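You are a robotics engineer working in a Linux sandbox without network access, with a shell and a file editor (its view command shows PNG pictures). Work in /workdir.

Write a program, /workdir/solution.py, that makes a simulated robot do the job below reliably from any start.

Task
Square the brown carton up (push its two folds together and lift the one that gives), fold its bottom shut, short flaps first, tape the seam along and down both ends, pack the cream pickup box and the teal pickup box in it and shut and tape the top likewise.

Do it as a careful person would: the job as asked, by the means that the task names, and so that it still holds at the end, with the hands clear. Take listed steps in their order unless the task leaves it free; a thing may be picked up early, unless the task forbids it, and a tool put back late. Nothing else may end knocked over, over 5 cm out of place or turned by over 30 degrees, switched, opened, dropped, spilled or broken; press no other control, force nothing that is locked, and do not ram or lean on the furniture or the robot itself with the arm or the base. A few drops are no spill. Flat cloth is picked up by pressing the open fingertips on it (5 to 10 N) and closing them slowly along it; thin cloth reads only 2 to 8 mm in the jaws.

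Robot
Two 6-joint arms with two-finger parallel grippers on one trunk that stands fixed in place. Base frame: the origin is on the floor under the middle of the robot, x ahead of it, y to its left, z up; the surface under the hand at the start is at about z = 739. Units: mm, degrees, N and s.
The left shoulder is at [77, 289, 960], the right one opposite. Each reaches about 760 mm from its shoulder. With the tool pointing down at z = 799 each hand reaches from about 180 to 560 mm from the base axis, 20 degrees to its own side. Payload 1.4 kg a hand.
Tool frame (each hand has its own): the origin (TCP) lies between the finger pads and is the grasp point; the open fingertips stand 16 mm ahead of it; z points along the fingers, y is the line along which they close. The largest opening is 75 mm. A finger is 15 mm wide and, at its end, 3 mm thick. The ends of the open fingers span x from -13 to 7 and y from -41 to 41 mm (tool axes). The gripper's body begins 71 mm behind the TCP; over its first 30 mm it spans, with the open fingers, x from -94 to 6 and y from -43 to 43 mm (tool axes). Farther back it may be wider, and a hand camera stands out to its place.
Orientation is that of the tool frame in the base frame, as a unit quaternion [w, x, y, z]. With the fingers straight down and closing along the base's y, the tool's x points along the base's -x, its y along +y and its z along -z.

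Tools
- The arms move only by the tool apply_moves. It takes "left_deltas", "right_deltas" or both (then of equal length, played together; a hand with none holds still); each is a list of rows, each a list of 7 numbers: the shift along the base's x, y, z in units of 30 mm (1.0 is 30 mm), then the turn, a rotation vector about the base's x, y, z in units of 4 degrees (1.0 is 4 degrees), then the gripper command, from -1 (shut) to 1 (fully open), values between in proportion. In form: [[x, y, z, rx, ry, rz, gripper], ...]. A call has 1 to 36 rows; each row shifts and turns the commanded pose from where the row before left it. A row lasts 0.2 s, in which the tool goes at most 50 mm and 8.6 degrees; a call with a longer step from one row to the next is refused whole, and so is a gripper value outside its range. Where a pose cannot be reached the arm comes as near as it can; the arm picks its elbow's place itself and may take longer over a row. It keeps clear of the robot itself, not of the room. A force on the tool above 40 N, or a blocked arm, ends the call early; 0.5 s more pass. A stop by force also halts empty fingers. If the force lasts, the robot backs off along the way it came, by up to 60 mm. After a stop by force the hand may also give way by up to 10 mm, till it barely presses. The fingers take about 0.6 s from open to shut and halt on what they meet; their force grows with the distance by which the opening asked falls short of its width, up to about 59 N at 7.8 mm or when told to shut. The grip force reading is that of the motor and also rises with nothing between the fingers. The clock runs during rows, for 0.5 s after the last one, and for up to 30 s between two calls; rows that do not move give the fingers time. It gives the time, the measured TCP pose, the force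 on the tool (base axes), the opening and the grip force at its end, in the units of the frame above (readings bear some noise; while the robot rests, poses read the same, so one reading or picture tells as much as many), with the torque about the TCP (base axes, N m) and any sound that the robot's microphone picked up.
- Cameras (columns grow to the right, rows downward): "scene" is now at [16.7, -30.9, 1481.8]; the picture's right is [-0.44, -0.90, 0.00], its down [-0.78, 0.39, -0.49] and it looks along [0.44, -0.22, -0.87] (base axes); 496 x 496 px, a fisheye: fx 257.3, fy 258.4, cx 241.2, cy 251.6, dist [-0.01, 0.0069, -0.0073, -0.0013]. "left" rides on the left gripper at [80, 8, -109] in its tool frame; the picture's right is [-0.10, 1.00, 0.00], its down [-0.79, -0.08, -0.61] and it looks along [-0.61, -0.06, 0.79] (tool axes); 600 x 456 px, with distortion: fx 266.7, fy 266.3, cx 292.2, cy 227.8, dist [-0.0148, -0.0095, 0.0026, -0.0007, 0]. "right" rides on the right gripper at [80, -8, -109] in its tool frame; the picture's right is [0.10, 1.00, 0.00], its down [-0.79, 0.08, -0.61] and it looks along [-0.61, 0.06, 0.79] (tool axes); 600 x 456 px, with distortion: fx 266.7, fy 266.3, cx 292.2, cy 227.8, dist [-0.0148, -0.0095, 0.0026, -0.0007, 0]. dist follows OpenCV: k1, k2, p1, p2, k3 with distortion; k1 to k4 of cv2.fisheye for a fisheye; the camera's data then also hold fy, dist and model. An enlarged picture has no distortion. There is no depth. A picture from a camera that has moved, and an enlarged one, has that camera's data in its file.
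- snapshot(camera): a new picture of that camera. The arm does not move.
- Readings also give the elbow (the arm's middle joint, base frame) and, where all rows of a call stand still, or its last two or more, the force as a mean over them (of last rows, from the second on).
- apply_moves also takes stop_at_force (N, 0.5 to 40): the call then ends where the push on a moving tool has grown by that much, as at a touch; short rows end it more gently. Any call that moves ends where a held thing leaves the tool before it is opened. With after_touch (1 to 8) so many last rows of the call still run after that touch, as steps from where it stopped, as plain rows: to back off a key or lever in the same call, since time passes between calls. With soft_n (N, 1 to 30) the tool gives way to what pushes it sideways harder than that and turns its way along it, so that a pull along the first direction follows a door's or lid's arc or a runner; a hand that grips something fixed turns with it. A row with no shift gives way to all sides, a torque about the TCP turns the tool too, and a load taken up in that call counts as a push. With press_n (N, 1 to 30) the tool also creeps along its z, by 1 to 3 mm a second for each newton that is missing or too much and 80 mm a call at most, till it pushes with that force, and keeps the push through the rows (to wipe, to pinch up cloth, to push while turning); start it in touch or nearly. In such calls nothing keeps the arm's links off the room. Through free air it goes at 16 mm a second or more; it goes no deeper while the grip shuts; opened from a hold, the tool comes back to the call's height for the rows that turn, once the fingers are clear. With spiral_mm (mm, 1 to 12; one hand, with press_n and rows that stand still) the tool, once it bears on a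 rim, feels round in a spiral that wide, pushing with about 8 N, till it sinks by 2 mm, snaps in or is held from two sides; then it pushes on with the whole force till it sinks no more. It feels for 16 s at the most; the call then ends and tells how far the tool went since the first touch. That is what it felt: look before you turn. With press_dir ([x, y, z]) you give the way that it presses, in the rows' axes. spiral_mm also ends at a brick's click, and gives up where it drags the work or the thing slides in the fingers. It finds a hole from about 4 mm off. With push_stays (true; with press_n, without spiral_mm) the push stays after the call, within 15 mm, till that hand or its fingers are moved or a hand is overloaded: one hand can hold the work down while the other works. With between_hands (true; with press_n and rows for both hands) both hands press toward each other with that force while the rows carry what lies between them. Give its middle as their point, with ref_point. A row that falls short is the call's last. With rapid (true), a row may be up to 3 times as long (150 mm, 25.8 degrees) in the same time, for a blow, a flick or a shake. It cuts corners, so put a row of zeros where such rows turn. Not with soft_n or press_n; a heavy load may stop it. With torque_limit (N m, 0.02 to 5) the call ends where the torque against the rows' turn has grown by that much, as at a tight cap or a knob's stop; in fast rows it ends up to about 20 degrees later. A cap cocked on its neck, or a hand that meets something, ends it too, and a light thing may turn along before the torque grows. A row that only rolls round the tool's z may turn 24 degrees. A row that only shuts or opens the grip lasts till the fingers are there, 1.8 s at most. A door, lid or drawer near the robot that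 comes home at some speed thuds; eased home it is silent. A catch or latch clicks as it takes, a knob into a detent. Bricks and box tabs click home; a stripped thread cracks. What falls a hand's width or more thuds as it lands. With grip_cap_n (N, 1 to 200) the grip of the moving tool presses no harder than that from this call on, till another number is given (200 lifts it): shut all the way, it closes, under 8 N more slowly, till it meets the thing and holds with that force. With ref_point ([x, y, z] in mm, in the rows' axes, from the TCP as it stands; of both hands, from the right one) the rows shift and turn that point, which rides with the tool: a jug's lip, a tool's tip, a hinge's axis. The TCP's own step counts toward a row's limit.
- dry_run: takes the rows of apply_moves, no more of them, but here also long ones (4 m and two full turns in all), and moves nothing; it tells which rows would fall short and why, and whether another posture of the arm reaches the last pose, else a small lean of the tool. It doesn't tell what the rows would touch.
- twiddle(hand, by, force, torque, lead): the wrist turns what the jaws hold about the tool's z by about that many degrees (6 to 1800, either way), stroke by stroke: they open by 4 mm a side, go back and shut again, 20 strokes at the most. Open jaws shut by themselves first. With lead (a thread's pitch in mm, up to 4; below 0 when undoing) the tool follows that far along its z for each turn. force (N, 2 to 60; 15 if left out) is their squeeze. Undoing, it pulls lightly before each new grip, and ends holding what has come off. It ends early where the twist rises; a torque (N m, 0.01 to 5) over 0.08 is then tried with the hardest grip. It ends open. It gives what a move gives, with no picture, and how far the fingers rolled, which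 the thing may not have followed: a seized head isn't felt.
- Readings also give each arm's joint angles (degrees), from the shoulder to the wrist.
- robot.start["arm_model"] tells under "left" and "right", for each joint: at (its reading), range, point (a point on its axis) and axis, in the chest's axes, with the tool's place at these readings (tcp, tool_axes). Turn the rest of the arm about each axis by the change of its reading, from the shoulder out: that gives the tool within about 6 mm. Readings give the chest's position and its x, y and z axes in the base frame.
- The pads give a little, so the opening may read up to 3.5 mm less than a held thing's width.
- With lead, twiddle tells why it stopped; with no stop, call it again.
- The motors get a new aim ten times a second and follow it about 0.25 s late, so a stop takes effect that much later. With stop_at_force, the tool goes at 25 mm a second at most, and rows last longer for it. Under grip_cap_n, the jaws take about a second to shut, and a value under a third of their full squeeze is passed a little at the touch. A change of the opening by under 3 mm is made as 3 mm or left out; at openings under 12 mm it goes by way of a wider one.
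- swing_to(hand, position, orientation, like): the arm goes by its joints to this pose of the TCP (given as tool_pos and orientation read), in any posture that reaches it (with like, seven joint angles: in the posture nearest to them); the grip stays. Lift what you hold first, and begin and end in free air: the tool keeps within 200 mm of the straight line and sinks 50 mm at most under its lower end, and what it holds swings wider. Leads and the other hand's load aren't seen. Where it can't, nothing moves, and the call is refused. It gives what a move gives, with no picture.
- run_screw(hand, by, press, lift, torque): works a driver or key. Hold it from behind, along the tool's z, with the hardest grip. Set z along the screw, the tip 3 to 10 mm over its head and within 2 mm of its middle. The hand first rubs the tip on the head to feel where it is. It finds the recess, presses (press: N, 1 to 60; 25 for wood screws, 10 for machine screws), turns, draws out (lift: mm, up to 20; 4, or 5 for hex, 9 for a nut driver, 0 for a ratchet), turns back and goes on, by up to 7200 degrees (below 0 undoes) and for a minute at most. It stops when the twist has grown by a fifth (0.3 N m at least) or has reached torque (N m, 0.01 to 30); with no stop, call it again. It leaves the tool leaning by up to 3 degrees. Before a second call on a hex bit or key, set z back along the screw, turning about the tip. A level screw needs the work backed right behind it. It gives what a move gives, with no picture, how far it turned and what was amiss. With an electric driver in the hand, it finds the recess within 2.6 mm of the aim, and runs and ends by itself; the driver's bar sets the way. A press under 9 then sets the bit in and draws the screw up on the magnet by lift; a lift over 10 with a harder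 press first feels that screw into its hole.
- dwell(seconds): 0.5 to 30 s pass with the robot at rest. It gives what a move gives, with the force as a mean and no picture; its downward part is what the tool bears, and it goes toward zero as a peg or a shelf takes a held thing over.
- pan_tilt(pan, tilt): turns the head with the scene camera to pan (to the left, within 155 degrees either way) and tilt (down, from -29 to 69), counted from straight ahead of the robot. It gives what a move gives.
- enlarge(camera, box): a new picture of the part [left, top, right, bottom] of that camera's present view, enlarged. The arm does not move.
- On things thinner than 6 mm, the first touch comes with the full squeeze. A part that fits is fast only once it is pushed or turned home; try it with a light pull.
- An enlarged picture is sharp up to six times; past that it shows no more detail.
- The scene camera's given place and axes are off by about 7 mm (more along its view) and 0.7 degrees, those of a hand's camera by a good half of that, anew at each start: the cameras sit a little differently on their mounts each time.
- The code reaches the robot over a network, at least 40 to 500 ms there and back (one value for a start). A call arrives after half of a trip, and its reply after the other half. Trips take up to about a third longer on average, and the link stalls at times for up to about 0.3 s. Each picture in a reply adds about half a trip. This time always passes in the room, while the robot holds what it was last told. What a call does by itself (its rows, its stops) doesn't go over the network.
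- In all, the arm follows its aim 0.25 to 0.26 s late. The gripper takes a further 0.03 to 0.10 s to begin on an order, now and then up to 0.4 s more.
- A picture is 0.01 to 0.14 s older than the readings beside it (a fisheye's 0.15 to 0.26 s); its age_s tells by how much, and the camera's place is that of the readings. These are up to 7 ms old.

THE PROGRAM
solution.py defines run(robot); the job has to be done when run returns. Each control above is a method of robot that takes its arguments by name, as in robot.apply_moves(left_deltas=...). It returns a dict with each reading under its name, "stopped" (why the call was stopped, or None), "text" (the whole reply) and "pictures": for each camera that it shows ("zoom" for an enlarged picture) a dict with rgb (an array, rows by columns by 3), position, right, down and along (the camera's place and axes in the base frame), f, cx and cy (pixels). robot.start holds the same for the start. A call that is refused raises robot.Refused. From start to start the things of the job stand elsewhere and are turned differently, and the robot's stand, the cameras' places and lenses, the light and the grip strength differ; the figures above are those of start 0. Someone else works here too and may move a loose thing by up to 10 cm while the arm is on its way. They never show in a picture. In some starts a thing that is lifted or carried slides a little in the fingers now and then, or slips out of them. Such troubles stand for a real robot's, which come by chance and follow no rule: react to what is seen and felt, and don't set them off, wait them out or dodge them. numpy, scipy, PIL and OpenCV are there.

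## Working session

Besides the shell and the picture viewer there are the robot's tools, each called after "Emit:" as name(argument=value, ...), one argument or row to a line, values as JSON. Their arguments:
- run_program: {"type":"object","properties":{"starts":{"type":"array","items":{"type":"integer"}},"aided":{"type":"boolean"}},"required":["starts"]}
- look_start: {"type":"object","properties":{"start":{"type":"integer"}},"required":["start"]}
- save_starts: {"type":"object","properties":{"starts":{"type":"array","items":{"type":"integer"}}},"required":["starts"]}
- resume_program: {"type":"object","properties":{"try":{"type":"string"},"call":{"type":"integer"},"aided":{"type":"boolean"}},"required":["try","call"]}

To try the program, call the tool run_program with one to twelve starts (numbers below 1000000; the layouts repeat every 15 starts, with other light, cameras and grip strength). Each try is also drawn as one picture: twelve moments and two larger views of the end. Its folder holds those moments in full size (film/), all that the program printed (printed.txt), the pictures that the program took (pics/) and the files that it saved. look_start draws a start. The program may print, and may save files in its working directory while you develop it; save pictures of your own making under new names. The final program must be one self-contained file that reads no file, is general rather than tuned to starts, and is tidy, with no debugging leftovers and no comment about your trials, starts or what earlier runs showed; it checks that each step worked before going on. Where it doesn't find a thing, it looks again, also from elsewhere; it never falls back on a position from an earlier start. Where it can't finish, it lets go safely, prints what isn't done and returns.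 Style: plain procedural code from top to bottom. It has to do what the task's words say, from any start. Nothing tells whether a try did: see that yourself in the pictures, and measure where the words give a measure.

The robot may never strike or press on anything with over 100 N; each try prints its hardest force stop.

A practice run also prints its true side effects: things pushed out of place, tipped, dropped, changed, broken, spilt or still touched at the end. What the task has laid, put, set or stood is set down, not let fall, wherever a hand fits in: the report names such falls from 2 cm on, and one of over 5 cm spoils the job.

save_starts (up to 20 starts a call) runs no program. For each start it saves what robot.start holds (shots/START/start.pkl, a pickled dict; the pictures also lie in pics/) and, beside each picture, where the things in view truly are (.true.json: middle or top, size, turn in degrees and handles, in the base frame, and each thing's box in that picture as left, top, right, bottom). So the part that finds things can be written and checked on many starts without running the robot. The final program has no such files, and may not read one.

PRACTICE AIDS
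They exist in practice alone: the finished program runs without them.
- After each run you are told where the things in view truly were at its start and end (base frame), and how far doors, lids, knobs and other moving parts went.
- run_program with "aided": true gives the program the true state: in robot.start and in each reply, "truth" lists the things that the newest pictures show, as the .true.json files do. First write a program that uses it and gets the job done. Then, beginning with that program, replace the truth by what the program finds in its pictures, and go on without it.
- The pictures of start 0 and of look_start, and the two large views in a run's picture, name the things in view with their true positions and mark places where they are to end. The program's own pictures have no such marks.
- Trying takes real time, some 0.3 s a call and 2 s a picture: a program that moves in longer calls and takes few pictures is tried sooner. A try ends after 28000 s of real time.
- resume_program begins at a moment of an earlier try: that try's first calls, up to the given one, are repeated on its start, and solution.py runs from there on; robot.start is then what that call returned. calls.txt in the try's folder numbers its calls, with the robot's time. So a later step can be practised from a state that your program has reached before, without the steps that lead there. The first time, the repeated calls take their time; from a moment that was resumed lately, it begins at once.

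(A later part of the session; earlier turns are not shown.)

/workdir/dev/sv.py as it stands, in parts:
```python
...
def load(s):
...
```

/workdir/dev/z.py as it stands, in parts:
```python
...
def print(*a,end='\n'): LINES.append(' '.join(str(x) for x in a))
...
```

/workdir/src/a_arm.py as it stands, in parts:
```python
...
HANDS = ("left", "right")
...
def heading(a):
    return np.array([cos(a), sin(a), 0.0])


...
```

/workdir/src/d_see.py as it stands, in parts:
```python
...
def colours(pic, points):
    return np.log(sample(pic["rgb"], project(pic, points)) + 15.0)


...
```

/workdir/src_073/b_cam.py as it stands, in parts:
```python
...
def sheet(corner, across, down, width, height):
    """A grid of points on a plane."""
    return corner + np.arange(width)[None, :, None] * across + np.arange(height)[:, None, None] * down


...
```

```bash
cd /workdir; cat src/g_fold.py src/h_tape.py
```

```text
# ---------------------------------------------------------------- turning the standing carton and folding its flaps
# The left hand works on the flaps at the positive end and side of the carton's axes, the right hand on the others.

FOR_TAPING = 62, 31    # the y and the yaw at which both arms reach all along the seam


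def carton_axes(values):
    return heading(values[3]), heading(values[3] + 90)


def see_flaps(expected, doubtful):
    """Measures the standing carton and the angles of its upper flaps, trying every angle for the doubtful ones."""
    values = np.r_[things["carton"][:5], expected, things["carton"][9:]]
    values, _, pic = seek("carton", standing_carton, values, [5, 5, 0, 3, 2] + [5] * 4 + [1] * 4)

    def support(option):
        evidence, count = ratings(standing_carton, option, np.zeros((1, len(option))), [pic], 3)
        return evidence[0] - 0.25 * count

    for i in doubtful:
        values = max((np.r_[values[:i], angle, values[i + 1:]] for angle in range(-30, 112, 2)), key=support)
    things["carton"] = values
    return measure("carton", standing_carton, [2, 2, 0, 1, 1] + [2] * 8)[5:9]


def on_end_walls(line, out=0, squeeze=0, back=0):
    """The outsides of both hands' fingertips where a line meets the end walls, or drawn back and up.

    A line is x, y, z, yaw and how far the hands are turned about it.
    """
    along, across = carton_axes(line)
    grip = []
    for inward, toward in ((-along, -Y), (along, heading(75 + line[3] / 6))):
        axes = turn(line[4] * along) @ frame(leaning(toward, 52)[:, 2], across)
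        grip.append(aim(line[:3] - inward * (LENGTH / 2 + BOARD + 2 + out) + (Z * (line[2] < on_table(line)[2] + 90) - axes[:, 2]) * back, axes, 0, inward * squeeze))
    return grip


def carry_by_end_walls(model, lines, squeeze):
    """Takes the carton between the fingertips on the first line and leaves it on the last."""
    fly(**dict(zip(HANDS, on_end_walls(lines[0] * [1, 1, 1, 1, 0], 25, back=70))))
    check_carton(model)
    move_both([on_end_walls(lines[0], 15)])
    move_both([on_end_walls(lines[0], 0, force) for force in (2, 5, squeeze)], speed=40)
    move_both([on_end_walls(line, 0, squeeze) for line in lines], speed=50)
    move_both([on_end_walls(lines[-1]), on_end_walls(lines[-1], 20), on_end_walls(lines[-1] * [1, 1, 1, 1, 0], 30, back=70)], speed=100)
    park(*HANDS)


def carry_by_flaps(lines):
    """Takes the carton by its upright short flaps; while it is open at both ends, a squeeze would fold it flat again."""
    def astride(line, opening, up=0):
        along, across = carton_axes(line)
        return [aim(line[:3] + along * side * (LENGTH + BOARD) / 2 + Z * (85 + up), leaning(-across, 30), opening, at=TCP) for side in (1, -1)]

    fly(**dict(zip(HANDS, astride(lines[0], 40, 65))))
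    check_carton(standing_carton)
    move_both([astride(lines[0], 40)] + [astride(lines[0], 0)] * 4 + [astride(line, 0) for line in lines], speed=60)
    move_both([astride(lines[-1], 40)] * 4 + [astride(lines[-1], 40, 65)])
    park(*HANDS)


def turn_carton(y, yaw, slack=18):
    """Carries the standing carton to y in the middle of the table, and turns it."""
    carried = 0
    for _ in range(8):
        start, limp = things["carton"][:4], things["carton"][5:].max() < 60
        goal = np.r_[work_place(y)[:2], start[2], yaw + (yaw - start[3]) / 20]
        if norm(goal[:2] - start[:2]) < slack + 2 * carried and abs(yaw - start[3]) < 2 + slack / 8 + carried:
            return
        lines = [np.r_[start + s * (goal - start), 0] + [0, 0, 15 if 0 < s < 1 else 10, 0, 0] for s in np.linspace(0, 1, 7)]
        if attempt(carry_by_flaps, lines) if limp else attempt(carry_by_end_walls, standing_carton, lines, 9):
            things["carton"], carried = np.r_[goal, things["carton"][4:]], carried + 1
        measure("carton", standing_carton, [6, 6, 0, 4, 2] + [2] * 8)
    raise Failed("the carton could not be turned")


def on_short_flap(hand, values, inward_by, up, push=0, tilt=35):
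    """The fingertips at a place counted from a short flap's hinge."""
    out, aside = SIDE[hand] * np.array(carton_axes(values))
    spot = values[:3] + out * (LENGTH / 2 - inward_by) + aside * 12 + Z * (SHORT_HINGE + up)
    return aim(spot, leaning(-out, tilt), 0, -unit(out * up + Z * inward_by) * push)


def bend_short_flaps(values, seconds):
    """Bends both short flaps far down, so that they spring back to about level. Packed boxes stop the left one early."""
    arc = [(8, 55, 4), (38, 50, 4), (55, 30, 4), (61, 0, 4), (53, -28, 4, 37), (41, -45, 4, 29), (25, -52, 4, 18), (9, -55, 4, 9)]
    arcs = {"left": arc[:5] + arc[4:5] * 3 if world["taped ends"] else arc, "right": arc}
    fly(**{hand: on_short_flap(hand, values, -30, 110) for hand in HANDS})
    check_carton(standing_carton)
    move(**{hand: on_short_flap(hand, values, -30, 55) for hand in HANDS})
    move(**{hand: [on_short_flap(hand, values, *step) for step in arcs[hand]] for hand in HANDS}, speed=60)
    wait(seconds)
    move(**{hand: [on_short_flap(hand, values, *step[:2], 0, *step[3:]) for step in arcs[hand][:1:-1] + [(30, 70), (-30, 120)]]
            for hand in HANDS}, speed=60)
    park(*HANDS)


def fold_short_flaps():
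    due = np.array([62 if world["taped ends"] else 100, 100])
    for tries in range(5):
        turn_carton(0, 90, 40)
        if attempt(bend_short_flaps, things["carton"], 0.5 + tries):
            if (see_flaps([*due, *things["carton"][7:9]], (5, 6))[:2] > 0.65 * due).all():
                things["carton"][5:7] = np.maximum(things["carton"][5:7], 2 * due - 100)
                return
        else:
            see_flaps(things["carton"][5:9], (5, 6))
    raise Failed("the short flaps would not stay folded")


def long_hinge(hand, values):
    """The middle of the hinge of a hand's long flap, and the way from there to the seam."""
    inward = -SIDE[hand] * heading(values[3] + 90)
    return values[:3] - inward * (WIDTH + BOARD) / 2 + Z * LONG_HINGE, inward


def on_long_flap(hand, values, angle, push=0, radius=55):
    """The fingertips on the outside of a long flap that stands at an angle."""
    hinge, inward = long_hinge(hand, values)
    way, face = Z * cos(angle) + inward * sin(angle), inward * cos(angle) - Z * sin(angle)
    axes = leaning(turn((-10, -40)[HANDS.index(hand)] * Z) @ inward, np.interp(angle, [-30, 0, 20, 60], [55, 70, 70, 42]))
    slope = np.interp(angle, [6, 45, 85], [0, 40, 85])
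    return aim(hinge + way * radius - face * 5, axes, 0, (inward * cos(slope) - Z * sin(slope)) * push)


def bend_long_flaps(hands, values, last):
    """Pushes long flaps over step by step, steering the slippery fingertips back to their place on them."""
    slips = dict.fromkeys(hands, 0)
    for step in range(0, last + 1, 6):
        goals, radii = {}, {}
        for hand in hands:
            rest = values[7 + HANDS.index(hand)]
            angle = max(step, rest + min(step, 22))
            radii[hand] = np.interp(angle, [20, 60], [55, 48])
            goals[hand] = on_long_flap(hand, values, angle, np.interp(angle - rest, [-2, 6, 40], [0, 3.5, 8.5]), radii[hand] - slips[hand])
        move(**goals, speed=60)
        for hand in hands:
            radius = norm(where(hand, TIP) - long_hinge(hand, values)[0])
            slips[hand] = np.clip(slips[hand] + 0.9 * (radius - radii[hand]), -20, 20)
            if not 18 < radius < 72:
                return


def leave_long_flaps(hands, values):
    """Eases the fingertips off the long flaps and lifts them clear."""
    paths = {}
    for hand in hands:
        hinge, inward = long_hinge(hand, values)
        tip = where(hand, TIP) - hinge
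        angle = np.degrees(np.arctan2(tip @ inward, tip[2]))
        paths[hand] = [on_long_flap(hand, values, angle - 15, 0, norm(tip)), on_long_flap(hand, values, 15, 0, 95),
                       on_long_flap(hand, values, -25, 0, 105)]
    move(**paths, speed=50)


def trap_short_flap(values):
    """Holds the left short flap down on the boxes, and creases the right long flap over its edge."""
    along, across = carton_axes(values)

    def on_boxes(up, push=0):
        return aim(on_table(values) + along * 42 + across * 21 + Z * (42 + up), leaning(along, 0), 0, -Z * push)

    fly(left=on_boxes(160), right=on_long_flap("right", values, -30, 0, 100))
    check_carton(standing_carton)
    move(left=[on_boxes(*step) for step in ((90,), (60, 2), (20, 4), (0, 6), (0, 14))], speed=60)
    move(right=[on_long_flap("right", values, -35, 0, 60), on_long_flap("right", values, -15)])
    bend_long_flaps(["right"], values, 72)
    wait(8)
    leave_long_flaps(["right"], values)
    move(left=[on_boxes(0), on_boxes(160)], speed=80)
    park(*HANDS)


def crease_long_flaps(values):
    fly(**{hand: on_long_flap(hand, values, -30, 0, 100) for hand in HANDS})
    check_carton(standing_carton)
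    move(**{hand: [on_long_flap(hand, values, -35, 0, 60), on_long_flap(hand, values, -15)] for hand in HANDS})
    bend_long_flaps(HANDS, values, 84)
    wait(12)
    leave_long_flaps(HANDS, values)
    park(*HANDS)


def fold_long_flaps():
    """Creases both long flaps, so that they stay about half shut."""
    for _ in range(8):
        if things["carton"][7:9].min() > 35:
            return
        turn_carton(*FOR_TAPING)
        values = things["carton"]
        if values[5] < 80 and world["taped ends"]:
            see_flaps([87, 93, values[7], 40] if attempt(trap_short_flap, values) else values[5:9], (5, 8))
        else:
            see_flaps([92, 92, 46, 46] if attempt(crease_long_flaps, values) else values[5:9], (7, 8))
    raise Failed("the long flaps would not stay folded")


# ---------------------------------------------------------------- taping

# Stretches of the gun's roller. A step is: along the seam, above it, the handle's lean, the push along the seam, the push downward.
UP_THE_NEAR_END = [(-134, -56, 0), (-115, -56, 0, 2), (-115, -56, 0, 7.5)], [(-115, -40, 0, 8)], [(-115, -22, 0, 8)]
OVER_THE_EDGE = [(-115, -15, 0, 2.5), (-116, -5, 0, 1), (-110, 24, 0), (-76, 22, 0)], [(-76, 12, 0, 0, 3)]
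ONTO_THE_SEAM = [(-74, 12, 0, 0, 9)], [(-55, 11, 5, 0, 9)]
ALONG_THE_SEAM = [(0, 11, 20, 0, 9)], [(60, 10, 34, 0, 8)], [(62, 14, 35)]
OFF_THE_SEAM = [(62, 10, 35, 0, 8), (80, 10, 39, 0, 8)], [(95, 10, 42, 0, 7), (104, 12, 45), (128, 10, 48)]
DOWN_THE_FAR_END = [(126, -30, 50), (114, -32, 50, -2), (114, -32, 50, -6.5)], [(114, -64, 50, -6.5)]
CUTTING_OFF = [(114, -68, 46, -3), (120, -70, 33, -3), (140, -66, 33), (155, 50, 30)]


def seam_middle(values):
    return values[:3] + Z * (LONG_HINGE + BOARD)


def on_seam(values, along_by, past, up, push=0):
    """The right fingers with their slanted backs across the seam and their tips past it."""
    along, across = carton_axes(values)
    spot = seam_middle(values) + along * along_by + across * past + Z * up
    return aim(spot, frame(leaning(heading(116 + min(0, past) / 8), 39)[:, 2], Z), 0, -Z * push, HEEL)


def hold_shut():
    """Presses both long flaps flat with the right hand, and leaves it there."""
    values = things["carton"]
    fly(right=on_seam(values, 10, -30, 80))
    check_carton(standing_carton)
    move(right=on_seam(values, 10, 42, 70))
    move(right=[on_seam(values, 10, *step) for step in ((42, 45, 2), (34, 30, 6), (26, 15, 9), (22, 2, 12), (22, 0, 17))], speed=30)
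    if see_flaps([93, 93, 88, 85], ())[2:].min() < 72:
        raise Disturbed("the long flaps did not go down")


def in_hand(values):
    """The gun's place and axes in the tool frame, for its shift and its turn between the fingers."""
    p, axes = gun_grasp(np.array([0, 0, -GUN_HEIGHT, 0]))[:2]
    held = turn(values[3] * Y) @ axes.T
    return values[:3] - held @ p, held


def roller_in_hand():
    place, axes = in_hand(things["held gun"])
    return place + axes @ ROLLER


def held_gun(values):
    return placed(placed(GUN, *in_hand(values)), *where("left"))


def rolling(values, along_by, up, lean, forth=0, down=0, aside=0):
    """The gun's roller at a place counted from the seam's middle. At the near end the handle leans away from the right arm."""
    along, across = carton_axes(values)
    sway = np.interp(along_by, [-110, -85], [7, 0])
    axes = turn(lean * across - sway * along) @ np.column_stack([-Z, -along, across]) @ in_hand(things["held gun"])[1].T
    return aim(seam_middle(values) + along * along_by + Z * up + across * aside, axes, 0, along * forth - Z * down, roller_in_hand())


def see_gun(spread=(6, 2, 0, 4)):
    """Measures how the gun sits in the fingers; once it is lifted, it can slide along its handle and turn."""
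    if gap("left") < 12:
        after_stop("(left hand) found that the gun has left the tool", False)
    pics = [hand_corrected(look_from("left"), arms["left"])]
    starts = [things["held gun"] + [creep, 0, 0, 0] for creep in (0, 15, 30)]
    things["held gun"], _ = max((refine(held_gun, start, spread, pics) for start in starts), key=lambda fit: fit[1])
    place, axes = in_hand(things["held gun"])
    arms["left"]["load"] = GUN_WEIGHT, place + axes @ GUN_MASS_AT


def take_gun():
    take("gun")
    things["held gun"] = np.zeros(4)
    see_gun((4, 2, 4, 0))
    move(left=shifted("left", Z * 170), speed=80)
    fly(left=rolling(things["carton"], 20, 10, 15, aside=200))


def put_gun_down():
    goal = things["gun"]
    fly(left=raised(gun_grasp(goal), 170))
    see_gun()
    place, axes = in_hand(things["held gun"])
    let_go("left", aim(goal[:3] + Z * GUN_HEIGHT, turn(goal[3] * Z) @ axes.T, at=place))


def run_roller(stretches, steer):
    """Takes the roller along stretches, shifted by `steer`, which grows by how far the pressed roller strays.

    Returns how often tape was heard to come off the roll.
    """
    rips = 0
    for steps in stretches:
        path = [rolling(things["carton"], *step) for step in steps]
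        move(left=[(p + steer, *rest) for p, *rest in path], speed=40)
        p, axes, _, push = path[-1]
        miss = p + axes @ roller_in_hand() - where("left", roller_in_hand())
        if norm(miss) > 28:
            raise Disturbed("the roller has run off its way")
        if norm(push[:3]) > 5:
            steer += 0.7 * np.clip(miss - unit(push[:3]) * (miss @ unit(push[:3])), -12, 12) * [1, 1, 0]
        rips += str(world["reply"].get("heard")).count("rip")
    return rips


def roll_on_wall(stretches, steer):
    """Rolls over an end wall, and again if no tape was heard to come off."""
    along_by, up, lean, _ = stretches[-1][-1]
    if not run_roller(stretches, steer):
        run_roller([[(1.12 * along_by, up, lean)], *stretches], steer - heading(things["carton"][3]) * along_by / 8)


def lay_tape():
    """Rolls one strip up the near end, along the seam and down the far end, while the right hand steadies the carton."""
    values, along, steer = things["carton"], heading(things["carton"][3]), np.zeros(3)
    move(left=[rolling(values, -40, 45, 12, aside=130), rolling(values, -105, 35, 5, aside=45), rolling(values, -132, 20, 0, aside=20)])
    see_gun()
    roll_on_wall(UP_THE_NEAR_END, steer)
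    values[:3] += along * max(0, (where("left", roller_in_hand()) - values[:3]) @ along + 113)
    run_roller(OVER_THE_EDGE + ONTO_THE_SEAM, steer)
    move(right=[on_seam(values, 10, 22, 15), on_seam(values, 0, -120, 30)], speed=80)
    run_roller(ALONG_THE_SEAM, steer)
    see_gun()
    move(right=[on_seam(values, -45, 22, 30), on_seam(values, -45, 22, 0), on_seam(values, -45, 22, 0, 17)], speed=80)
    run_roller(OFF_THE_SEAM, steer)
    roll_on_wall(DOWN_THE_FAR_END, steer - along * (steer @ along))
    move(left=[rolling(values, *step) for step in CUTTING_OFF], speed=40)
    move(right=[on_seam(values, -45, 22, 0), on_seam(values, -45, 22, 60)], speed=80)


def tape_tint(pic, spots):
    """How much more orange than the card both halves of the strip are, at spots of its middle line."""
    across, pic = carton_axes(things["carton"])[1], {**pic, "rgb": cv2.blur(np.float32(pic["rgb"]), (3, 3))}
    shades = colours(pic, np.array(spots)[:, None] + np.outer(np.r_[-54:-36:2, -17:-8, 9:18, 38:56:2], across)) @ [1, 0, -1]
    right_card, right, left, left_card = np.median(shades.reshape(-1, 4, 9), 2).T
    return np.minimum(right - right_card, left - left_card)


def seam_taped():
    """Looks at the seam and the near end from the head, and at the far end from the left hand."""
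    see_flaps([93, 93, 90, 90], ())
    values = things["carton"]
    middle, along = seam_middle(values), heading(values[3])
    near, far = ([middle + side * along * (LENGTH / 2 + BOARD) - Z * down for down in (18, 36, 46)] for side in (-1, 1))
    if tape_tint(look(middle, 150), near + [middle + along * by for by in range(-90, 91, 15)]).min() < 0.05:
        return False
    fly(left=aim(middle + along * 160, leaning(-Y, 54), 0))
    found = tape_tint(hand_corrected(look_from("left"), arms["left"]), far).min() > 0.05
    park("left")
    return found


def tape_seam():
    hold_shut()
    take_gun()
    lay_tape()
    park("right")
    put_gun_down()


def shut_and_tape():
    """Folds the long flaps down over the short ones and tapes them."""
    fold_long_flaps()
    for _ in range(6):
        make_room(["gun"])
        turn_carton(*FOR_TAPING)
        attempt(tape_seam)
        went_down = things["carton"][7:9].min() >= 72
        if went_down and seam_taped():
            things["carton"][7:9] = 90
            world["taped ends"] += 1
            return
        see_flaps(things["carton"][5:9], (7, 8))
        if not went_down:
            fold_long_flaps()
    raise Failed("the seam could not be taped")
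```

```bash
cd /workdir; cat src/c_fit.py src/f_square.py; ls dev; cat dev/z.py dev/fall.py dev/mk2.sh dev/res2.py dev/off2.py
```

```text
# ---------------------------------------------------------------- fitting models to the edges in pictures
# A model maps a vector of values to blocks. A block is its middle and its three half sides.

def block(middle, axes, size):
    return np.vstack([middle, axes.T * np.array(size)[:, None] / 2])


def edge_pieces(blocks):
    """Cuts the blocks' edges into pieces. Returns the block of each, and its middle and direction in that block's terms."""
    owners, terms = [], []
    for i, sides in enumerate(norm(blocks[:, 1:])):
        for k in np.nonzero(sides > 4)[0]:
            count = 1 + int(sides[k] / 12)
            for along, u, v in itertools.product((np.arange(count) * 2 + 1) / count - 1, (-1, 1), (-1, 1)):
                owners.append(i)
                terms.append([[1, *np.roll([along, u, v], k)], [0, *np.eye(3)[k] / sides[k]]])
    return np.array(owners), np.array(terms)


def hidden(points, eye, blocks):
    scaled = blocks[:, 1:] / (norm(blocks[:, 1:]) * (norm(blocks[:, 1:]) - 0.15))[..., None]
    start = np.einsum("pbi,bki->pbk", points[:, None] - blocks[:, 0], scaled)
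    way = np.einsum("pi,bki->pbk", eye - points, scaled) + 1e-9
    enter, leave = ((-np.sign(way) - start) / way).max(2), ((np.sign(way) - start) / way).min(2)
    return ((leave > enter) & (leave > 0) & (enter < 0.9)).any(1)


def edge_maps(pic, slack):
    """For 16 directions, how surely a straight edge passes within `slack` pixels of each pixel."""
    maps = pic.setdefault("edges", {})
    if 0 not in maps:
        mix = np.array([[0.33, 0.33, 0.33], [1.5, -1.5, 0], [0, 1.2, -1.2]], np.float32)
        colour = cv2.GaussianBlur(np.log(pic["rgb"].astype(np.float32) + 15) @ mix.T, (0, 0), 0.8)
        dx, dy = (cv2.Sobel(colour, -1, i, 1 - i, scale=1 / 8) for i in (1, 0))
        y, x = np.mgrid[-8:9, -8:9]
        maps[0] = np.zeros((16, *colour.shape[:2]), np.uint8)
        for k, a in enumerate(np.arange(16) * 11.25):
            c, s = float(cos(a)), float(sin(a))
            line = np.maximum(0, 1 - abs(y * c - x * s)) * (np.hypot(x, y) < 8.5)
            strength = norm(cv2.filter2D(dy * c - dx * s, -1, line / line.sum()))
            clutter = cv2.blur(norm(dx * c + dy * s), (5, 5))
            maps[0][k, 2:-2, 2:-2] = 255 * (strength / (cv2.dilate(strength, np.ones((3, 3))) + 0.004 + 0.5 * clutter))[2:-2, 2:-2] ** 3
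    if slack not in maps:
        maps[slack] = np.array([cv2.blur(cv2.dilate(m, np.ones((slack | 1,) * 2)), (slack | 1,) * 2) for m in maps[0]])
    return maps[slack]


def ratings(model, values, changes, pics, slack):
    """The evidence for the model after each of many small changes of its values; edges may lie `slack` mm off."""
    blocks, free = model(values), np.nonzero(changes.any(0))[0]
    owners, terms = edge_pieces(blocks)
    points, ways = (terms @ blocks[owners]).transpose(1, 0, 2)
    nudged = np.array([points + ways] + [(terms[:, :1] @ model(values + np.eye(len(values))[k])[owners])[:, 0] for k in free])
    total, count = np.zeros(len(changes)), 0
    for pic in pics:
        at, size = project(pic, points), np.array(pic["rgb"].shape[1::-1])
        shown = ~hidden(points, pic["place"], np.array([*blocks, *pic["arms"]])) & ((at > 0) & (at < size)).all(1)
        if not shown.any():
            continue
        shifts = project(pic, nudged[:, shown]) - at[shown]
        direction = np.round(np.arctan2(shifts[0, :, 1], shifts[0, :, 0]) * 16 / np.pi).astype(int) % 16
        pixels = np.clip(at[shown] + 0.5 + np.tensordot(changes[:, free], shifts[1:], 1), 0, size - 1).astype(int)
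        maps = edge_maps(pic, int(slack * pic["focal"][0] / norm(blocks[0, 0] - pic["place"])) // 2 * 2)
        total += maps[direction, pixels[..., 1], pixels[..., 0]].sum(1) / 255
        count += shown.sum()
    return total, max(count, 1)


def refine(model, values, spread, pics, slacks=(10, 5, 2, 0)):
    """The values near the given ones that fit best, and the share of the model's edges that the pictures bear out."""
    values, spread, dice = np.array(values, float), np.array(spread, float), np.random.default_rng(0)
    drift, width = np.zeros(len(values)), np.eye(len(values))
    for slack in np.repeat(slacks, 4):
        trials = dice.multivariate_normal(np.zeros(len(values)), width, 1000) * np.resize([1, 1, 0.5, 2.5], (1000, 1))
        evidence, count = ratings(model, values + drift * spread, trials * spread, pics, slack)
        best = trials[np.argsort(0.15 * norm((drift + trials)[:, spread > 0]) ** 2 - evidence)[:30]]
        drift, width = drift + best.mean(0), 0.3 * width + 0.7 * best.T @ best / len(best)
    return values + drift * spread, evidence.max() / count


def search(model, values, reach, yaws, pics, step=6):
    """The best place within reach and the best of the yaws, for a model whose values begin with x, y, z and yaw."""
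    changes = np.zeros((len(np.arange(-reach, reach, step)) ** 2, len(values)))
    changes[:, :2] = list(itertools.product(np.arange(-reach, reach, step), repeat=2))
    found = []
    for yaw in yaws:
        turned = np.r_[values[:3], yaw, values[4:]]
        evidence, count = ratings(model, turned, changes, pics, 1.6 * step)
        found.append((evidence.max() / count, turned + changes[evidence.argmax()]))
    return max(found, key=lambda pair: pair[0])[1]


def corners(blocks):
    return np.vstack(np.array([(1, *signs) for signs in itertools.product((-1, 1), repeat=3)]) @ blocks)


def outline(pic, points, border):
    """The part of a picture that points span, with a border in mm."""
    mask = cv2.fillConvexPoly(np.ones(pic["rgb"].shape[:2], np.uint8), cv2.convexHull(project(pic, points).astype(np.int32)), 0)
    return cv2.distanceTransform(mask, cv2.DIST_L2, 5) <= border * pic["focal"][0] / ((points[0] - pic["place"]) @ pic["axes"][:, 2])


def without(pic, *known):
    """The picture without the edges of the arms and of known things."""
    parts = [corners(blocks) for blocks in (*known, *np.array(pic["arms"])[:, None])]
    masks = [outline(pic, points, 3) for points in parts if ((points - pic["place"]) @ pic["axes"][:, 2]).min() > 20]
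    return {**pic, "edges": {0: edge_maps(pic, 0) * ~np.any(masks, 0)}}


def from_above(at, radius, hand=None):
    """A picture from the head or a hand of what lies within a radius of a place, turned as if it looked straight down."""
    pic = hand_corrected(look_from(hand), arms[hand]) if hand else look(at, 1.1 * radius)
    corner, step = np.asarray(at, float) + [radius, radius, 0], radius / 280
    pixels = np.clip(project(pic, sheet(corner, -Y * step, -X * step, 560, 560)), 0, np.array(pic["rgb"].shape[1::-1]) - 1)
    ahead, left, up = (corner - pic["place"]) / step
    return {"rgb": sample(pic["rgb"], pixels), "place": pic["place"], "axes": np.column_stack([-Y, -X, -Z]),
            "focal": np.array([-up, -up]), "middle": np.array([left, ahead]), "model": None, "arms": pic["arms"]}


# ---------------------------------------------------------------- squaring the carton and standing it up

def lying_frame(values):
    """The lower wall's left and right edges, the directions along and across it, and tool axes that close along it."""
    along, across = heading(values[3]), heading(values[3] + 90)
    return on_table(values[:3] - along * LENGTH / 2), on_table(values[:3] + along * LENGTH / 2), along, across, leaning(across, 0)


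def left_stop(values, push, down, tilt=42, out=3, up=-1):
    """The left fingertips on the table against the left fold."""
    fold, _, along, across, axes = lying_frame(values)
    return aim(fold - along * out + Z * up, turn(-tilt * across) @ axes, 0, along * push - Z * down)


def part_layers(values, squeeze):
    """Pushes the folds together and lifts the right one, which gives."""
    _, pivot, along, across, axes = lying_frame(values)

    def on_fold(angle, push, out=3, up=0):
        fold = pivot + turn(-angle * across) @ along * WIDTH
        return aim(fold + along * out + Z * (3 + up - min(20, angle / 3)), turn((5 + 0.4 * angle) * across) @ axes, 0, -along * push)

    fly(left=left_stop(values, 0, 0, out=18, up=70), right=on_fold(0, 0, 18, 70))
    check_carton(lying_carton)
    touch_table((left_stop(values, 0, 0, out=15, up=2), on_fold(0, 0, 15, -3)))
    move(left_stop(values, 0, 1, out=15), on_fold(0, 0, 15), speed=30)
    move(left_stop(values, 4, 4), on_fold(0, 4), speed=30)
    move_both([(left_stop(values, f, 4 + f / 5), on_fold(0, f)) for f in np.linspace(6, squeeze, 6)])
    move(left_stop(values, squeeze, 8), on_fold(0, squeeze, up=30), speed=30)
    move_both([(left_stop(values, f + 1, 5), on_fold(angle, f)) for angle, f in ((18, 12), (30, 6), (45, 3), (62, 2))], speed=40)
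    wait(1)
    move([left_stop(values, 0, 0), left_stop(values, 0, 0, out=18, up=70)],
         [on_fold(40, 0), on_fold(30, 0, 25, 10), on_fold(30, 0, 30, 60)], speed=70)


def overbend(values):
    """Swings the upper wall over past square, with its edge between the open right fingers, so that it springs back to square."""
    fold, pivot, along, across, axes = lying_frame(values)

    def astride(angle, push=0, down=0, up=0, out=0):
        corner = pivot + Z * BOARD + turn(-angle * across) @ along * WIDTH
        spot = corner + along * (out + 4 - 18 / np.tan(np.radians(max(angle, 75)))) + Z * (up - 16)
        return aim(spot, turn(16 * across) @ axes, 75, -along * push - Z * down, TIP - Y * 37.5)

    start = min(values[4], 95)
    fly(left=left_stop(values, 0, 0, 56, 25, 50), right=astride(start, up=50, out=25))
    check_carton(lying_carton)
    move(left_stop(values, 0, 0, 56, 10, 10), astride(start, up=2, out=15), speed=60)
    move(left=[left_stop(values, 0, 1, 56, 8), left_stop(values, 0, 4, 56, 6)], speed=15)
    pivot = pivot + along * min(0, (where("left", TIP) - fold) @ along + 5)
    move(right=astride(start + 2, 2), speed=30)
    for angle, push, down in ((35, 3, 0), (50, 4, 1), (65, 4, 2), (80, 4, 3), (95, 4, 4), (105, 3, 5), (114, 1, 6)):
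        if angle > start:
            move(left_stop(values, push, 4, 56, 6), astride(angle, push, down), speed=60)
    move(left=left_stop(values, 0, 0, 56, 130, 130))
    move(right=[astride(angle, 0, down) for angle, down in ((122, 7), (130, 7), (135, 9))], speed=15)
    wait(4)
    move(right=[astride(angle, 0, down, up) for angle, down, up in ((135, 4, 0), (120, 1, 3), (105, 0, 10), (95, 0, 30), (85, 0, 70))], speed=45)


def square_up():
    for tries in range(10):
        recognise([(lying_carton, np.r_[things["carton"][:4], angle]) for angle in (2, 15, 30, 45, 60, 75, 90, 105)])
        angle = things["carton"][4]
        if abs(angle - 91) < 6:
            return
        if angle < 45 and off_middle(things["carton"]) > (1.3 if angle < 12 else 2):
            slide_carton()
        make_room(HANDLING)
        if angle < 12:
            attempt(part_layers, things["carton"], 20 + tries % 3 * 2)
        else:
            attempt(overbend, things["carton"])
    raise Failed("the carton could not be squared up")


def raise_near_end(values, place):
    """Takes the lying carton by the upper flap at its near end and stands it on its far end."""
    _, _, along, across, _ = lying_frame(values)
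    edge, axes = values[:3] + across * LEG, frame(turn(30 * Z) @ across, along)
    way = place - edge - across * (WIDTH / 2 + BOARD)

    def on_flap(angle, opening, shift=0):
        rim = edge + turn(-angle * along) @ (Z * 145 - across * 2 * LEG)
        held = turn(-max(angle, 35) * along)
        return aim(rim + held @ (across * 22 + Z * opening / 2) + shift, held @ axes, opening, at=TCP)

    fly(right=on_flap(0, 75, along * 100 - across * 40 + Z * 50))
    check_carton(lying_carton)
    move(right=[on_flap(0, 75, along * 20 - across * 45 - Z * 12), on_flap(0, 75, -Z * 12)])
    move(right=[on_flap(*step) for step in ((5, 75), (15, 65), (25, 45), (32, 25), (35, 0), (35, 0), (35, 0))],
         speed=80, grip_cap_n=200)
    move(right=[on_flap(35 + 55 * s, 0, way * s + Z * 14) for s in np.linspace(0, 1, 8)])
    move(right=on_flap(90, 0, way - Z * 3), speed=40)
    move(right=[shifted("right", opening=36)] * 3 + [shifted("right", -arms["right"]["goal"][1][:, 2] * 45)])


def stand_up():
    """Squares the lying carton up and stands it on its far end."""
    place = work_place(0)
    for _ in range(5):
        square_up()
        lying = things["carton"]
        attempt(raise_near_end, lying, place)
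        if recognise([(lying_carton, lying), (standing_carton, np.r_[place + Z * LEG, wrap(lying[3] + 180), 90, open_flaps()])]):
            return
    raise Failed("the carton could not be stood up")


F.pkl
L.sh
R7.pkl
_res.py
ba0.py
ba1.py
ba2.py
ba3.py
ba4.py
ba5.py
ba6.py
ba7.py
cam.py
crop.py
dbg.py
dg.py
dry.py
e.py
e1.py
e2.py
e3.py
e4.py
e5.py
e6.py
e7.py
e8.py
e9.py
ed.py
f1.py
f10.py
f11.py
f12.py
f13.py
f14.py
f15.py
f16.py
f17.py
f2.py
f3.py
f4.py
f5.py
f6.py
f7.py
f8.py
f9.py
fake.py
fake2.py
fall.py
fl.py
g0.py
gen.py
gt.py
gun.py
hm.py
ika.py
kin.py
last.sh
lg.py
lg2.py
lg3.py
lib0.py
lint.py
ln.sh
longflaps.py
m2.py
m3.py
mk.sh
mk2.sh
mont.py
ob.py
off.py
off2.py
ov.py
q1.py
q10.py
q11.py
q2.py
q3.py
q4.py
q5.py
q6.py
q7.py
q8.py
q9.py
res.py
res2.py
scan.py
scan2.py
scan3.py
shortflaps.py
sq.py
standup.py
sv.py
sw.py
sw2.py
t1.py
t2.py
t3.py
t4.py
t4b.py
t5.py
t6.py
t7.py
t8.py
tp.py
tp2.py
vz.py
z.py
import pickle,copy,sys,traceback
_run=run
np.set_printoptions(precision=1,suppress=True,linewidth=200)
LOG=[]; TR={}; PICS=[]
def _log():
    LOG.append((world['reply']['time'],copy.deepcopy(arms),copy.deepcopy({k:({**v,'rgb':np.zeros((496,1,1),np.uint8)} if k=='wide' else v) for k,v in world.items() if k not in('robot','reply','cloud')}),{k:v for k,v in world['reply'].items() if k not in('pictures','truth')},copy.deepcopy(things)))
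_send=send
def send(rows,**k):
    ok=_send(rows,**k); _log(); return ok
class _Robot:
    def __init__(s,r): s.r=r
    def __getattr__(s,n): return getattr(s.r,n)
    def apply_moves(s,**k):
        r=s.r.apply_moves(**k)
        for l in r['text'].split('\n'):
            if 'short' in l or 'heard' in l or 'stopped' in l: print('  !! t%.0f'%r['time'],l[:170].replace('out of reach, approached as far as the arm can',''))
        return r
_move=move
def move(left=None,right=None,**k):
    for h,p in zip(HANDS,(left,right)):
        if p:
            a=arms[h]['goal']; w=(99,)
            for i,b in enumerate(p if isinstance(p,list) else [p]):
                for s in (.5,1):
                    q,m=inverse(h,a[0]+s*(b[0]-a[0]),turn(s*turn_of(b[1]@a[1].T))@a[1])
                    if m<w[0]: w=(round(float(m)),h,i,q.round())
                a=b
            if w[0]<2: print('!!! reach',w,[(f.name,f.lineno) for f in traceback.extract_stack()[-3:-1]])
    return _move(left,right,**k)
_picture=picture
def picture(r):
    t=r.get('truth')
    if t is not None:
        world['seen']={x['name'].replace('brown carton ',''):x for x in t}; TR.update(world['seen'])
    return _picture(r)
_look=look
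def look(at,radius):
    p=_look(at,radius); PICS.append({**p,'truth':world.get('seen'),'time':world['reply']['time'],'hands':{h:(*where(h),gap(h)) for h in HANDS},'by':traceback.extract_stack()[-2].name}); return p
def truth(tag,at,radius=200):
    look(at,radius); N=world.get('seen',{})
    s=' '.join('%s=%.0f'%(''.join(w[0] for w in k.split()),v['now']) for k,v in sorted(N.items()) if 'now' in v and abs(v['now'])>2.5 and k not in('back wall','right wall'))
    c=N.get('brown carton'); print('  T',tag,s,('C %s yaw %s tilt %s'%(np.array(c['centre'],int),c.get('yaw'),c.get('tilt')) if c else ''))
def show(*hs,at=TIP): print('t%.0f'%world['reply']['time'],*[x for h in hs or HANDS for x in (h[0],where(h,at).round(),pushing(h,at).round())],end='')
_measure=measure
def measure(*a):
    v=_measure(*a); _log(); return v
def resume(robot):
    set_up(robot); arms.update({h:{'holds':None,**a} for h,a in RES[1].items()}); world.update(RES[2]); things.update(RES[4] if len(RES)>4 else {})
    if 'wide' not in world: world['wide']=head_corrected(picture(robot.snapshot(camera='scene')),world['head error'])
def run(robot):
    try: main(robot)
    finally: pickle.dump(LOG,open('log2.pkl','wb')); pickle.dump(PICS,open('pics.pkl','wb'))
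_sight=sight
def sight(model,*a):
    v,s,p=_sight(model,*a); FITS.append((len(PICS)-1,model.__name__,v)); N=world.get('seen') or {}
    tr=' '.join('%s=%.0f'%(''.join(w[0] for w in k.split()),x['now']) for k,x in sorted(N.items()) if 'now' in x and abs(x['now'])>2.5 and k not in('back wall','right wall')) if 'carton' in model.__name__ else ''
    PICS[-1]['fit']=(model.__name__,v.copy(),model(v)); LINES.append('t%.0f #%d %s %s %.2f %s'%(world['reply']['time'],len(PICS)-1,model.__name__[:9],' '.join('%.0f'%x for x in v),s,tr)); return v,s,p
FITS=[]; LINES=[]
_look_from=look_from
def look_from(hand):
    p=_look_from(hand)
    if 'table' in world: PICS.append({**hand_corrected(p,arms[hand]),'time':world['reply']['time'],'by':hand})
    return p
import builtins
def print(*a,end='\n'): LINES.append(' '.join(str(x) for x in a))
def run(robot):
    try: main(_Robot(robot)); builtins.print([l for l in LINES if l.startswith(('Stopped','The carton'))])
    except Exception as e: LINES.append(traceback.format_exc()[-700:] if not isinstance(e,Failed) else 'FAILED %s'%e); builtins.print(LINES[-1][-200:])
    finally:
        for p in PICS: p.pop('edges',0)
        pickle.dump(LOG,open('log2.pkl','wb')); pickle.dump(PICS,open('pics.pkl','wb')); open('lines.txt','w').write('\n'.join(LINES)+'\n')
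_survey=survey
def survey(V):
    pickle.dump((V,arms,{k:world[k] for k in('wide','head error','chest')},TR,None),open('cal.pkl','wb')); _survey(V); look(np.array([400,100,740.]),720); print(*[v[:4].astype(int) for k,v in things.items()],world['table']*[1000,1000,1],world['middle'].round(),world['wall'])
def _trace(n):
    f=globals()[n]
    def g(*a,**k):
        print('> t%.0f %s %s'%(world['reply']['time'],n,a[0] if a and isinstance(a[0],str) else '')); r=f(*a,**k)
        if n=='see_gun': print('gun',things['held gun'])
        _log(); return r
    globals()[n]=g
for _n in 'carry slide part_layers overbend raise_near_end bend_short_flaps trap_short_flap crease_long_flaps hold_shut take_gun see_gun put_gun_down seam_taped turn_over carry_by_end_walls carry_by_flaps put_in put_gun_back'.split(): _trace(_n)
_tt=tape_tint
def tape_tint(*a):
    r=_tt(*a); print('tape',(r*100).astype(int)); return r
_bo=back_out
def back_out():
    print('!!! back_out t%.0f'%world['reply']['time'],str(sys.exc_info()[1])[:60]); _bo()
_si=seen_inside
def seen_inside(*a):
    r=_si(*a)
    if not r: print('!!! not seen inside')
    return r
def pushing(hand, at=TIP):
    """The force with which a point of the tool presses on something."""
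    q = inverse(hand, *reading(hand))[0]
    p, axes, points, pins = forward(hand, q)
    trust = GIVE / STICTION
    levers = np.cross(pins, p + axes @ at - points) / 1000
    return np.linalg.lstsq(levers * trust[:, None], (strain(hand) - torques(hand, q, NO_PUSH)[1]) * trust, rcond=None)[0]


_roll=run_roller
def run_roller(stretches,steer):
    n=0
    for s in stretches:
        n+=_roll([s],steer); v=things['carton']; A=turn(v[3]*Z); m=seam_middle(v)
        print('R',s[-1],((where('left',roller_in_hand())-m)@A).round(),'F',(pushing('left',roller_in_hand())@A).round(1),'steer',(steer@A).round(),'holder',((where('right',HEEL)-m)@A).round())
    return n
def main(robot): _run(robot); truth('',things['carton'][:3],150)
#!/bin/bash
cd /workdir/dev; cat ../src/[a-y]_*.py z.py _res.py "$@" > ../solution.py; python3 -m py_compile ../solution.py
exec(open('/workdir/dev/off2.py').read())
import os
d=glob.glob('/workdir/runs/%s*'%sys.argv[1])[0]; n=int(sys.argv[2])
t=[float(l.split()[1]) for l in open(d+'/calls.txt') if l.split() and l.split()[0]==str(n)][0]
if os.path.exists(d+'/log2.pkl'): L=[l for l in pickle.load(open(d+'/log2.pkl','rb')) if l[0]<=t+.11][-1]; L[2].pop('seen',0)
else:
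    l=[l for l in pickle.load(open(d+'/log.pkl','rb')) if l[1]['time']<=t+.11][-1]; e=pickle.load(open('/workdir/dev/F.pkl','rb'))['7'][0]; world['reply']=l[1]
    for i,h in enumerate(HANDS):
        arms[h].update(offset=e[12*i:][:6],mount=e[12*i:][6:12],goal=(0,0,float((l[0][h][2]+1)*37.5))); take_stock(h); arms[h]['command']=tuple(l[0][h][:2])
    L=(l[1]['time'],arms,{'head error':e[24:]})
print(d,t,L[0]); open('/workdir/dev/_res.py','w').write('RES=pickle.loads(%r)\n'%pickle.dumps(L))
import pickle,sys,glob,json,time
for f in sorted(glob.glob('/workdir/src/[a-y]_*.py')): exec(open(f).read())
np.set_printoptions(precision=1,suppress=True,linewidth=200)
class _R: start=pickle.load(open('/workdir/shots/7/start.pkl','rb'))
set_up(_R)
exec(open('/workdir/dev/vz.py').read())
```

```bash
cd /workdir; ls runs | tail -20; grep -n "cream\|teal" runs/081_start6/lines.txt | cut -c1-200 | head -50; du -sh runs; df -h . | tail -1
```

```text
074_start6
074_start7
074_start8
074_start9
075_start5
076_start7
077_start7
078_start9
079_start9
080_start4
081_start0
081_start10
081_start11
081_start13
081_start14
081_start2
081_start3
081_start6
082_start10
083_start10
8:> t113 carry cream box
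12:> t138 carry teal box
45:Stopped, because the cream box was lost from sight. Not done: squaring the carton; shutting and taping its bottom; packing the boxes; shutting and taping its top; putting the tape gun back.
46:!!! back_out t335 the cream box was lost from sight
5.0G	runs
/dev/vda        252G  6.7G   75G   9% /
```

```bash
cd /workdir; cut -c1-170 runs/081_start6/lines.txt | head -47; cat dev/m3.py dev/vz.py dev/dg.py
```

```text
[657 215 738   2] [401 175 739 -76] [304 512 740  -6] [ 495 -223  738   55] [ 383 -228  738   18] [ -3.2   1.8 740.2] 410.0 (array([425.5, 708. , 738.6]), array([-0.,  1.
t49 #7 lying_car 403 175 739 -76 2 0.34 
t49 #8 lying_gun 305 513 740 -7 0.56 
> t49 carry gun
t95 #10 lying_gun 306 516 739 -8 0.48 
t109 #11 lying_gun 306 516 739 -28 0.47 
t113 #12 pickup_bo 383 -229 739 18 100 54 34 0.57 
> t113 carry cream box
t120 #14 pickup_bo 384 -229 739 18 100 54 34 0.62 
t135 #15 pickup_bo 328 -264 740 19 100 54 34 0.61 
t138 #16 pickup_bo 495 -223 738 56 98 53 33 0.75 
> t138 carry teal box
t145 #18 pickup_bo 496 -224 738 56 98 53 33 0.78 
t160 #19 pickup_bo 518 -267 738 55 98 53 33 0.79 
> t164 slide 
t168 #20 lying_car 402 175 739 -76 1 0.35 
t186 #21 lying_car 414 54 739 -90 2 0.37 
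t191 #23 lying_car 416 54 739 -90 4 0.39 
t191 #24 lying_gun 305 517 739 -28 0.58 
t191 #26 pickup_bo 517 -265 738 56 98 53 33 0.81 
t191 #28 pickup_bo 327 -263 740 19 100 54 34 0.52 
> t191 part_layers 
t205 #30 lying_car 416 54 739 -90 4 0.38 
t232 #32 lying_car 415 57 739 -91 20 0.35 lw=19
t232 #33 lying_gun 304 515 739 -27 0.58 
t232 #35 pickup_bo 517 -266 738 56 98 53 33 0.80 
t232 #37 pickup_bo 327 -263 740 19 100 54 34 0.52 
> t232 overbend 
t245 #39 lying_car 415 57 739 -91 20 0.33 lw=19
  !! t278 heard: thud
t280 #41 lying_car 427 181 739 -92 9 0.38 lw=8
t280 #42 lying_car 427 180 739 -93 9 0.35 lw=8
t280 #43 lying_gun 304 515 739 -27 0.58 
t280 #45 pickup_bo 517 -265 738 56 98 53 33 0.80 
t280 #47 pickup_bo 327 -263 740 19 100 54 34 0.53 
> t280 slide 
t297 #49 lying_car 426 180 739 -93 10 0.37 lw=8
t317 #50 lying_car 410 53 739 -91 9 0.36 lw=6
t317 #51 lying_gun 296 520 739 -37 0.49 
t317 #53 pickup_bo 517 -265 738 56 98 53 33 0.88 
t325 #54 pickup_bo 517 -265 738 56 98 53 33 0.81 
t325 #56 pickup_bo 517 -265 738 56 98 53 33 0.81 
t330 #57 pickup_bo 517 -265 738 56 98 53 33 0.80 
t332 #58 pickup_bo 517 -265 738 56 98 53 33 0.81 
Stopped, because the cream box was lost from sight. Not done: squaring the carton; shutting and taping its bottom; packing the boxes; shutting and taping its top; putting
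!!! back_out t335 the cream box was lost from sight
  T  lw=6 C [418  53 750] yaw -91.0 tilt 0
exec(open('/workdir/dev/off2.py').read())
P=pics_of(sys.argv[1]); cols,w=int(sys.argv[2]),int(sys.argv[3]); o=[]
for i in map(int,sys.argv[4:]):
    p=P[i]; im=p['rgb'].copy(); f=p.get('fit') or (P[i+1].get('fit') if p['by'] in HANDS and i+1<len(P) else None)
    if f: draw(p,f[2],im)
    cv2.putText(im,'%d t%.0f %s'%(i%len(P),p['time'],p['by']),(3,18),0,.7,(255,255,0),2); o.append(im)
tile(o,cols,w)
def draw(pic,blocks,im=None,k=1,col=(0,255,255)):
    if im is None: im=cv2.resize(pic['rgb'],None,fx=k,fy=k,interpolation=cv2.INTER_CUBIC)
    o,t=edge_pieces(blocks); p,w=(t@blocks[o]).transpose(1,0,2); s=~hidden(p,pic['place'],blocks)
    for a,b in zip(project(pic,(p-w*4)[s]),project(pic,(p+w*4)[s])):
        if abs(np.r_[a,b]).max()<3000: cv2.line(im,tuple((((a+.5)*k-.5)*16).astype(int).tolist()),tuple((((b+.5)*k-.5)*16).astype(int).tolist()),col,1,cv2.LINE_AA,4)
    return im
def tile(o,cols,w=None):
    if w: o=[cv2.resize(i,(w,w),interpolation=cv2.INTER_AREA) for i in o]
    o=o+[o[0]*0]*(-len(o)%cols); cv2.imwrite('/workdir/m.png',np.vstack([np.hstack(o[i:i+cols]) for i in range(0,len(o),cols)])[:,:,::-1])
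def pics_of(r): return pickle.load(open(sorted(glob.glob('/workdir/runs/%s*'%r))[-1]+'/pics.pkl','rb'))
def pushing(hand, at=TIP):
    """The force with which a point of the tool presses on something."""
    q = inverse(hand, *reading(hand))[0]
    p, axes, points, pins = forward(hand, q)
    trust = GIVE / STICTION
    levers = np.cross(pins, p + axes @ at - points) / 1000
    return np.linalg.lstsq(levers * trust[:, None], (strain(hand) - torques(hand, q, NO_PUSH)[1]) * trust, rcond=None)[0]


import sys,re,glob
for r in sys.argv[1:]:
  for d in sorted(glob.glob('/workdir/runs/%s'%(r if 'start' in r else r+'_*')),key=lambda d:int(d.split('start')[1])):
    o=[]; low=9
    for l in open(d+'/lines.txt'):
        l=l.strip()
        if l.startswith('>'):
            w=l.split(); n=w[2]
            if n in('see_gun','put_gun_down','seam_taped','take_gun','turn_over','put_gun_back'): continue
            o.append({'carry':'mv','part_layers':'part','overbend':'ob','raise_near_end':'up','bend_short_flaps':'SHORT','trap_short_flap':'trap','crease_long_flaps':'long','hold_shut':'hold','carry_by_end_walls':'c','carry_by_flaps':'cf','put_in':'in'}.get(n,n)+(':'+w[3] if len(w)>3 else '')+'@'+w[1][1:])
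        elif 'heard' in l: o.append(''.join({'rip':'r','snap':'S'}.get(x,'<'+x+'>') for x in l.split('heard: ')[1].split(', ')))
        elif l.startswith('tape'): v=[int(x) for x in re.findall(r'-?\d+',l)]; o.append('T%d'%min(v) if min(v)>5 else 'T'+str(v).replace(' ',''))
        elif l.startswith('gun'): v=[float(x) for x in re.findall(r'-?[\d.]+',l)]; o+=[l] if max(map(abs,v))>7 else []
        elif l.startswith('!!! reach') and ('back_out' in l or "'park'" in l or "('move', " in l): pass
        elif l.startswith('!!'): o.append('\n   '+re.sub(r'\(1 is at the shoulder\)|\(the readings are.*|; the commanded.*|array|\(row \d+: |the arm |the |\.0? ',' ',l).replace('  ',' ')[:105]+' |')
        elif l.startswith(('Stopped','Trace','FAILED')) or 'Error' in l: o.append(l[:70])
    print(d.split('/')[-1],*o)
```

```bash
cd /workdir/dev; cat > t9.py <<'E'
exec(open('/workdir/dev/off2.py').read())
import os
def bc(values,pic):
    along, across = heading(values[3]), heading(values[3] + 90)
    top = np.median(colours(pic, sheet(values[:3] - along * 42 - across * 20 + Z * values[6], along, across, 84, 40)), (0, 1))
    round_it = np.median(colours(pic, values[:3] + np.array([[85 * heading(a) for a in range(0, 360, 5)]])), (0, 1))
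    return top,round_it
np.set_printoptions(precision=2)
for d in sorted(glob.glob('/workdir/runs/081*')+glob.glob('/workdir/runs/074*')):
    P=pickle.load(open(d+'/pics.pkl','rb')); R=[]
    for i,p in enumerate(P):
        f=p.get('fit')
        if f and f[0]=='pickup_box':
            t,r=bc(f[1],p); R.append((i,p['by'] in HANDS,t[1]-t[0],t[2]-t[0],*(t-r)[[0,2]],(t-r)[2]-(t-r)[0]))
    R=np.array(R); teal=R[:,2]>0.25
    print(d[-11:])
    for nm,m in(('teal',teal),('cream',~teal)):
        print('  ',nm,m.sum(),'g-r,b-r,dred,dblue,db-dr min',R[m,2:].min(0),'max',R[m,2:].max(0))
E
python3 t9.py; python3 m3.py 081_start6 2 450 53 54
```

```text
/074_start4
   teal 21 g-r,b-r,dred,dblue,db-dr min [ 0.32  0.23 -0.95 -0.09 -0.  ] max [0.57 0.51 0.1  0.1  0.96]
   cream 9 g-r,b-r,dred,dblue,db-dr min [-0.17 -0.41  0.15  0.23  0.04] max [-0.09 -0.27  0.31  0.46  0.18]
/074_start5
   teal 5 g-r,b-r,dred,dblue,db-dr min [ 0.41  0.42 -0.96 -0.07  0.79] max [ 0.55  0.53 -0.86  0.01  0.91]
   cream 7 g-r,b-r,dred,dblue,db-dr min [-0.08 -0.26  0.07  0.17  0.04] max [-0.04 -0.24  0.23  0.33  0.12]Traceback (most recent call last):
  File "/workdir/dev/t9.py", line 15, in <module>
    R=np.array(R); teal=R[:,2]>0.25
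                        ~^^^^^
IndexError: too many indices for array: array is 1-dimensional, but 2 were indexed
```

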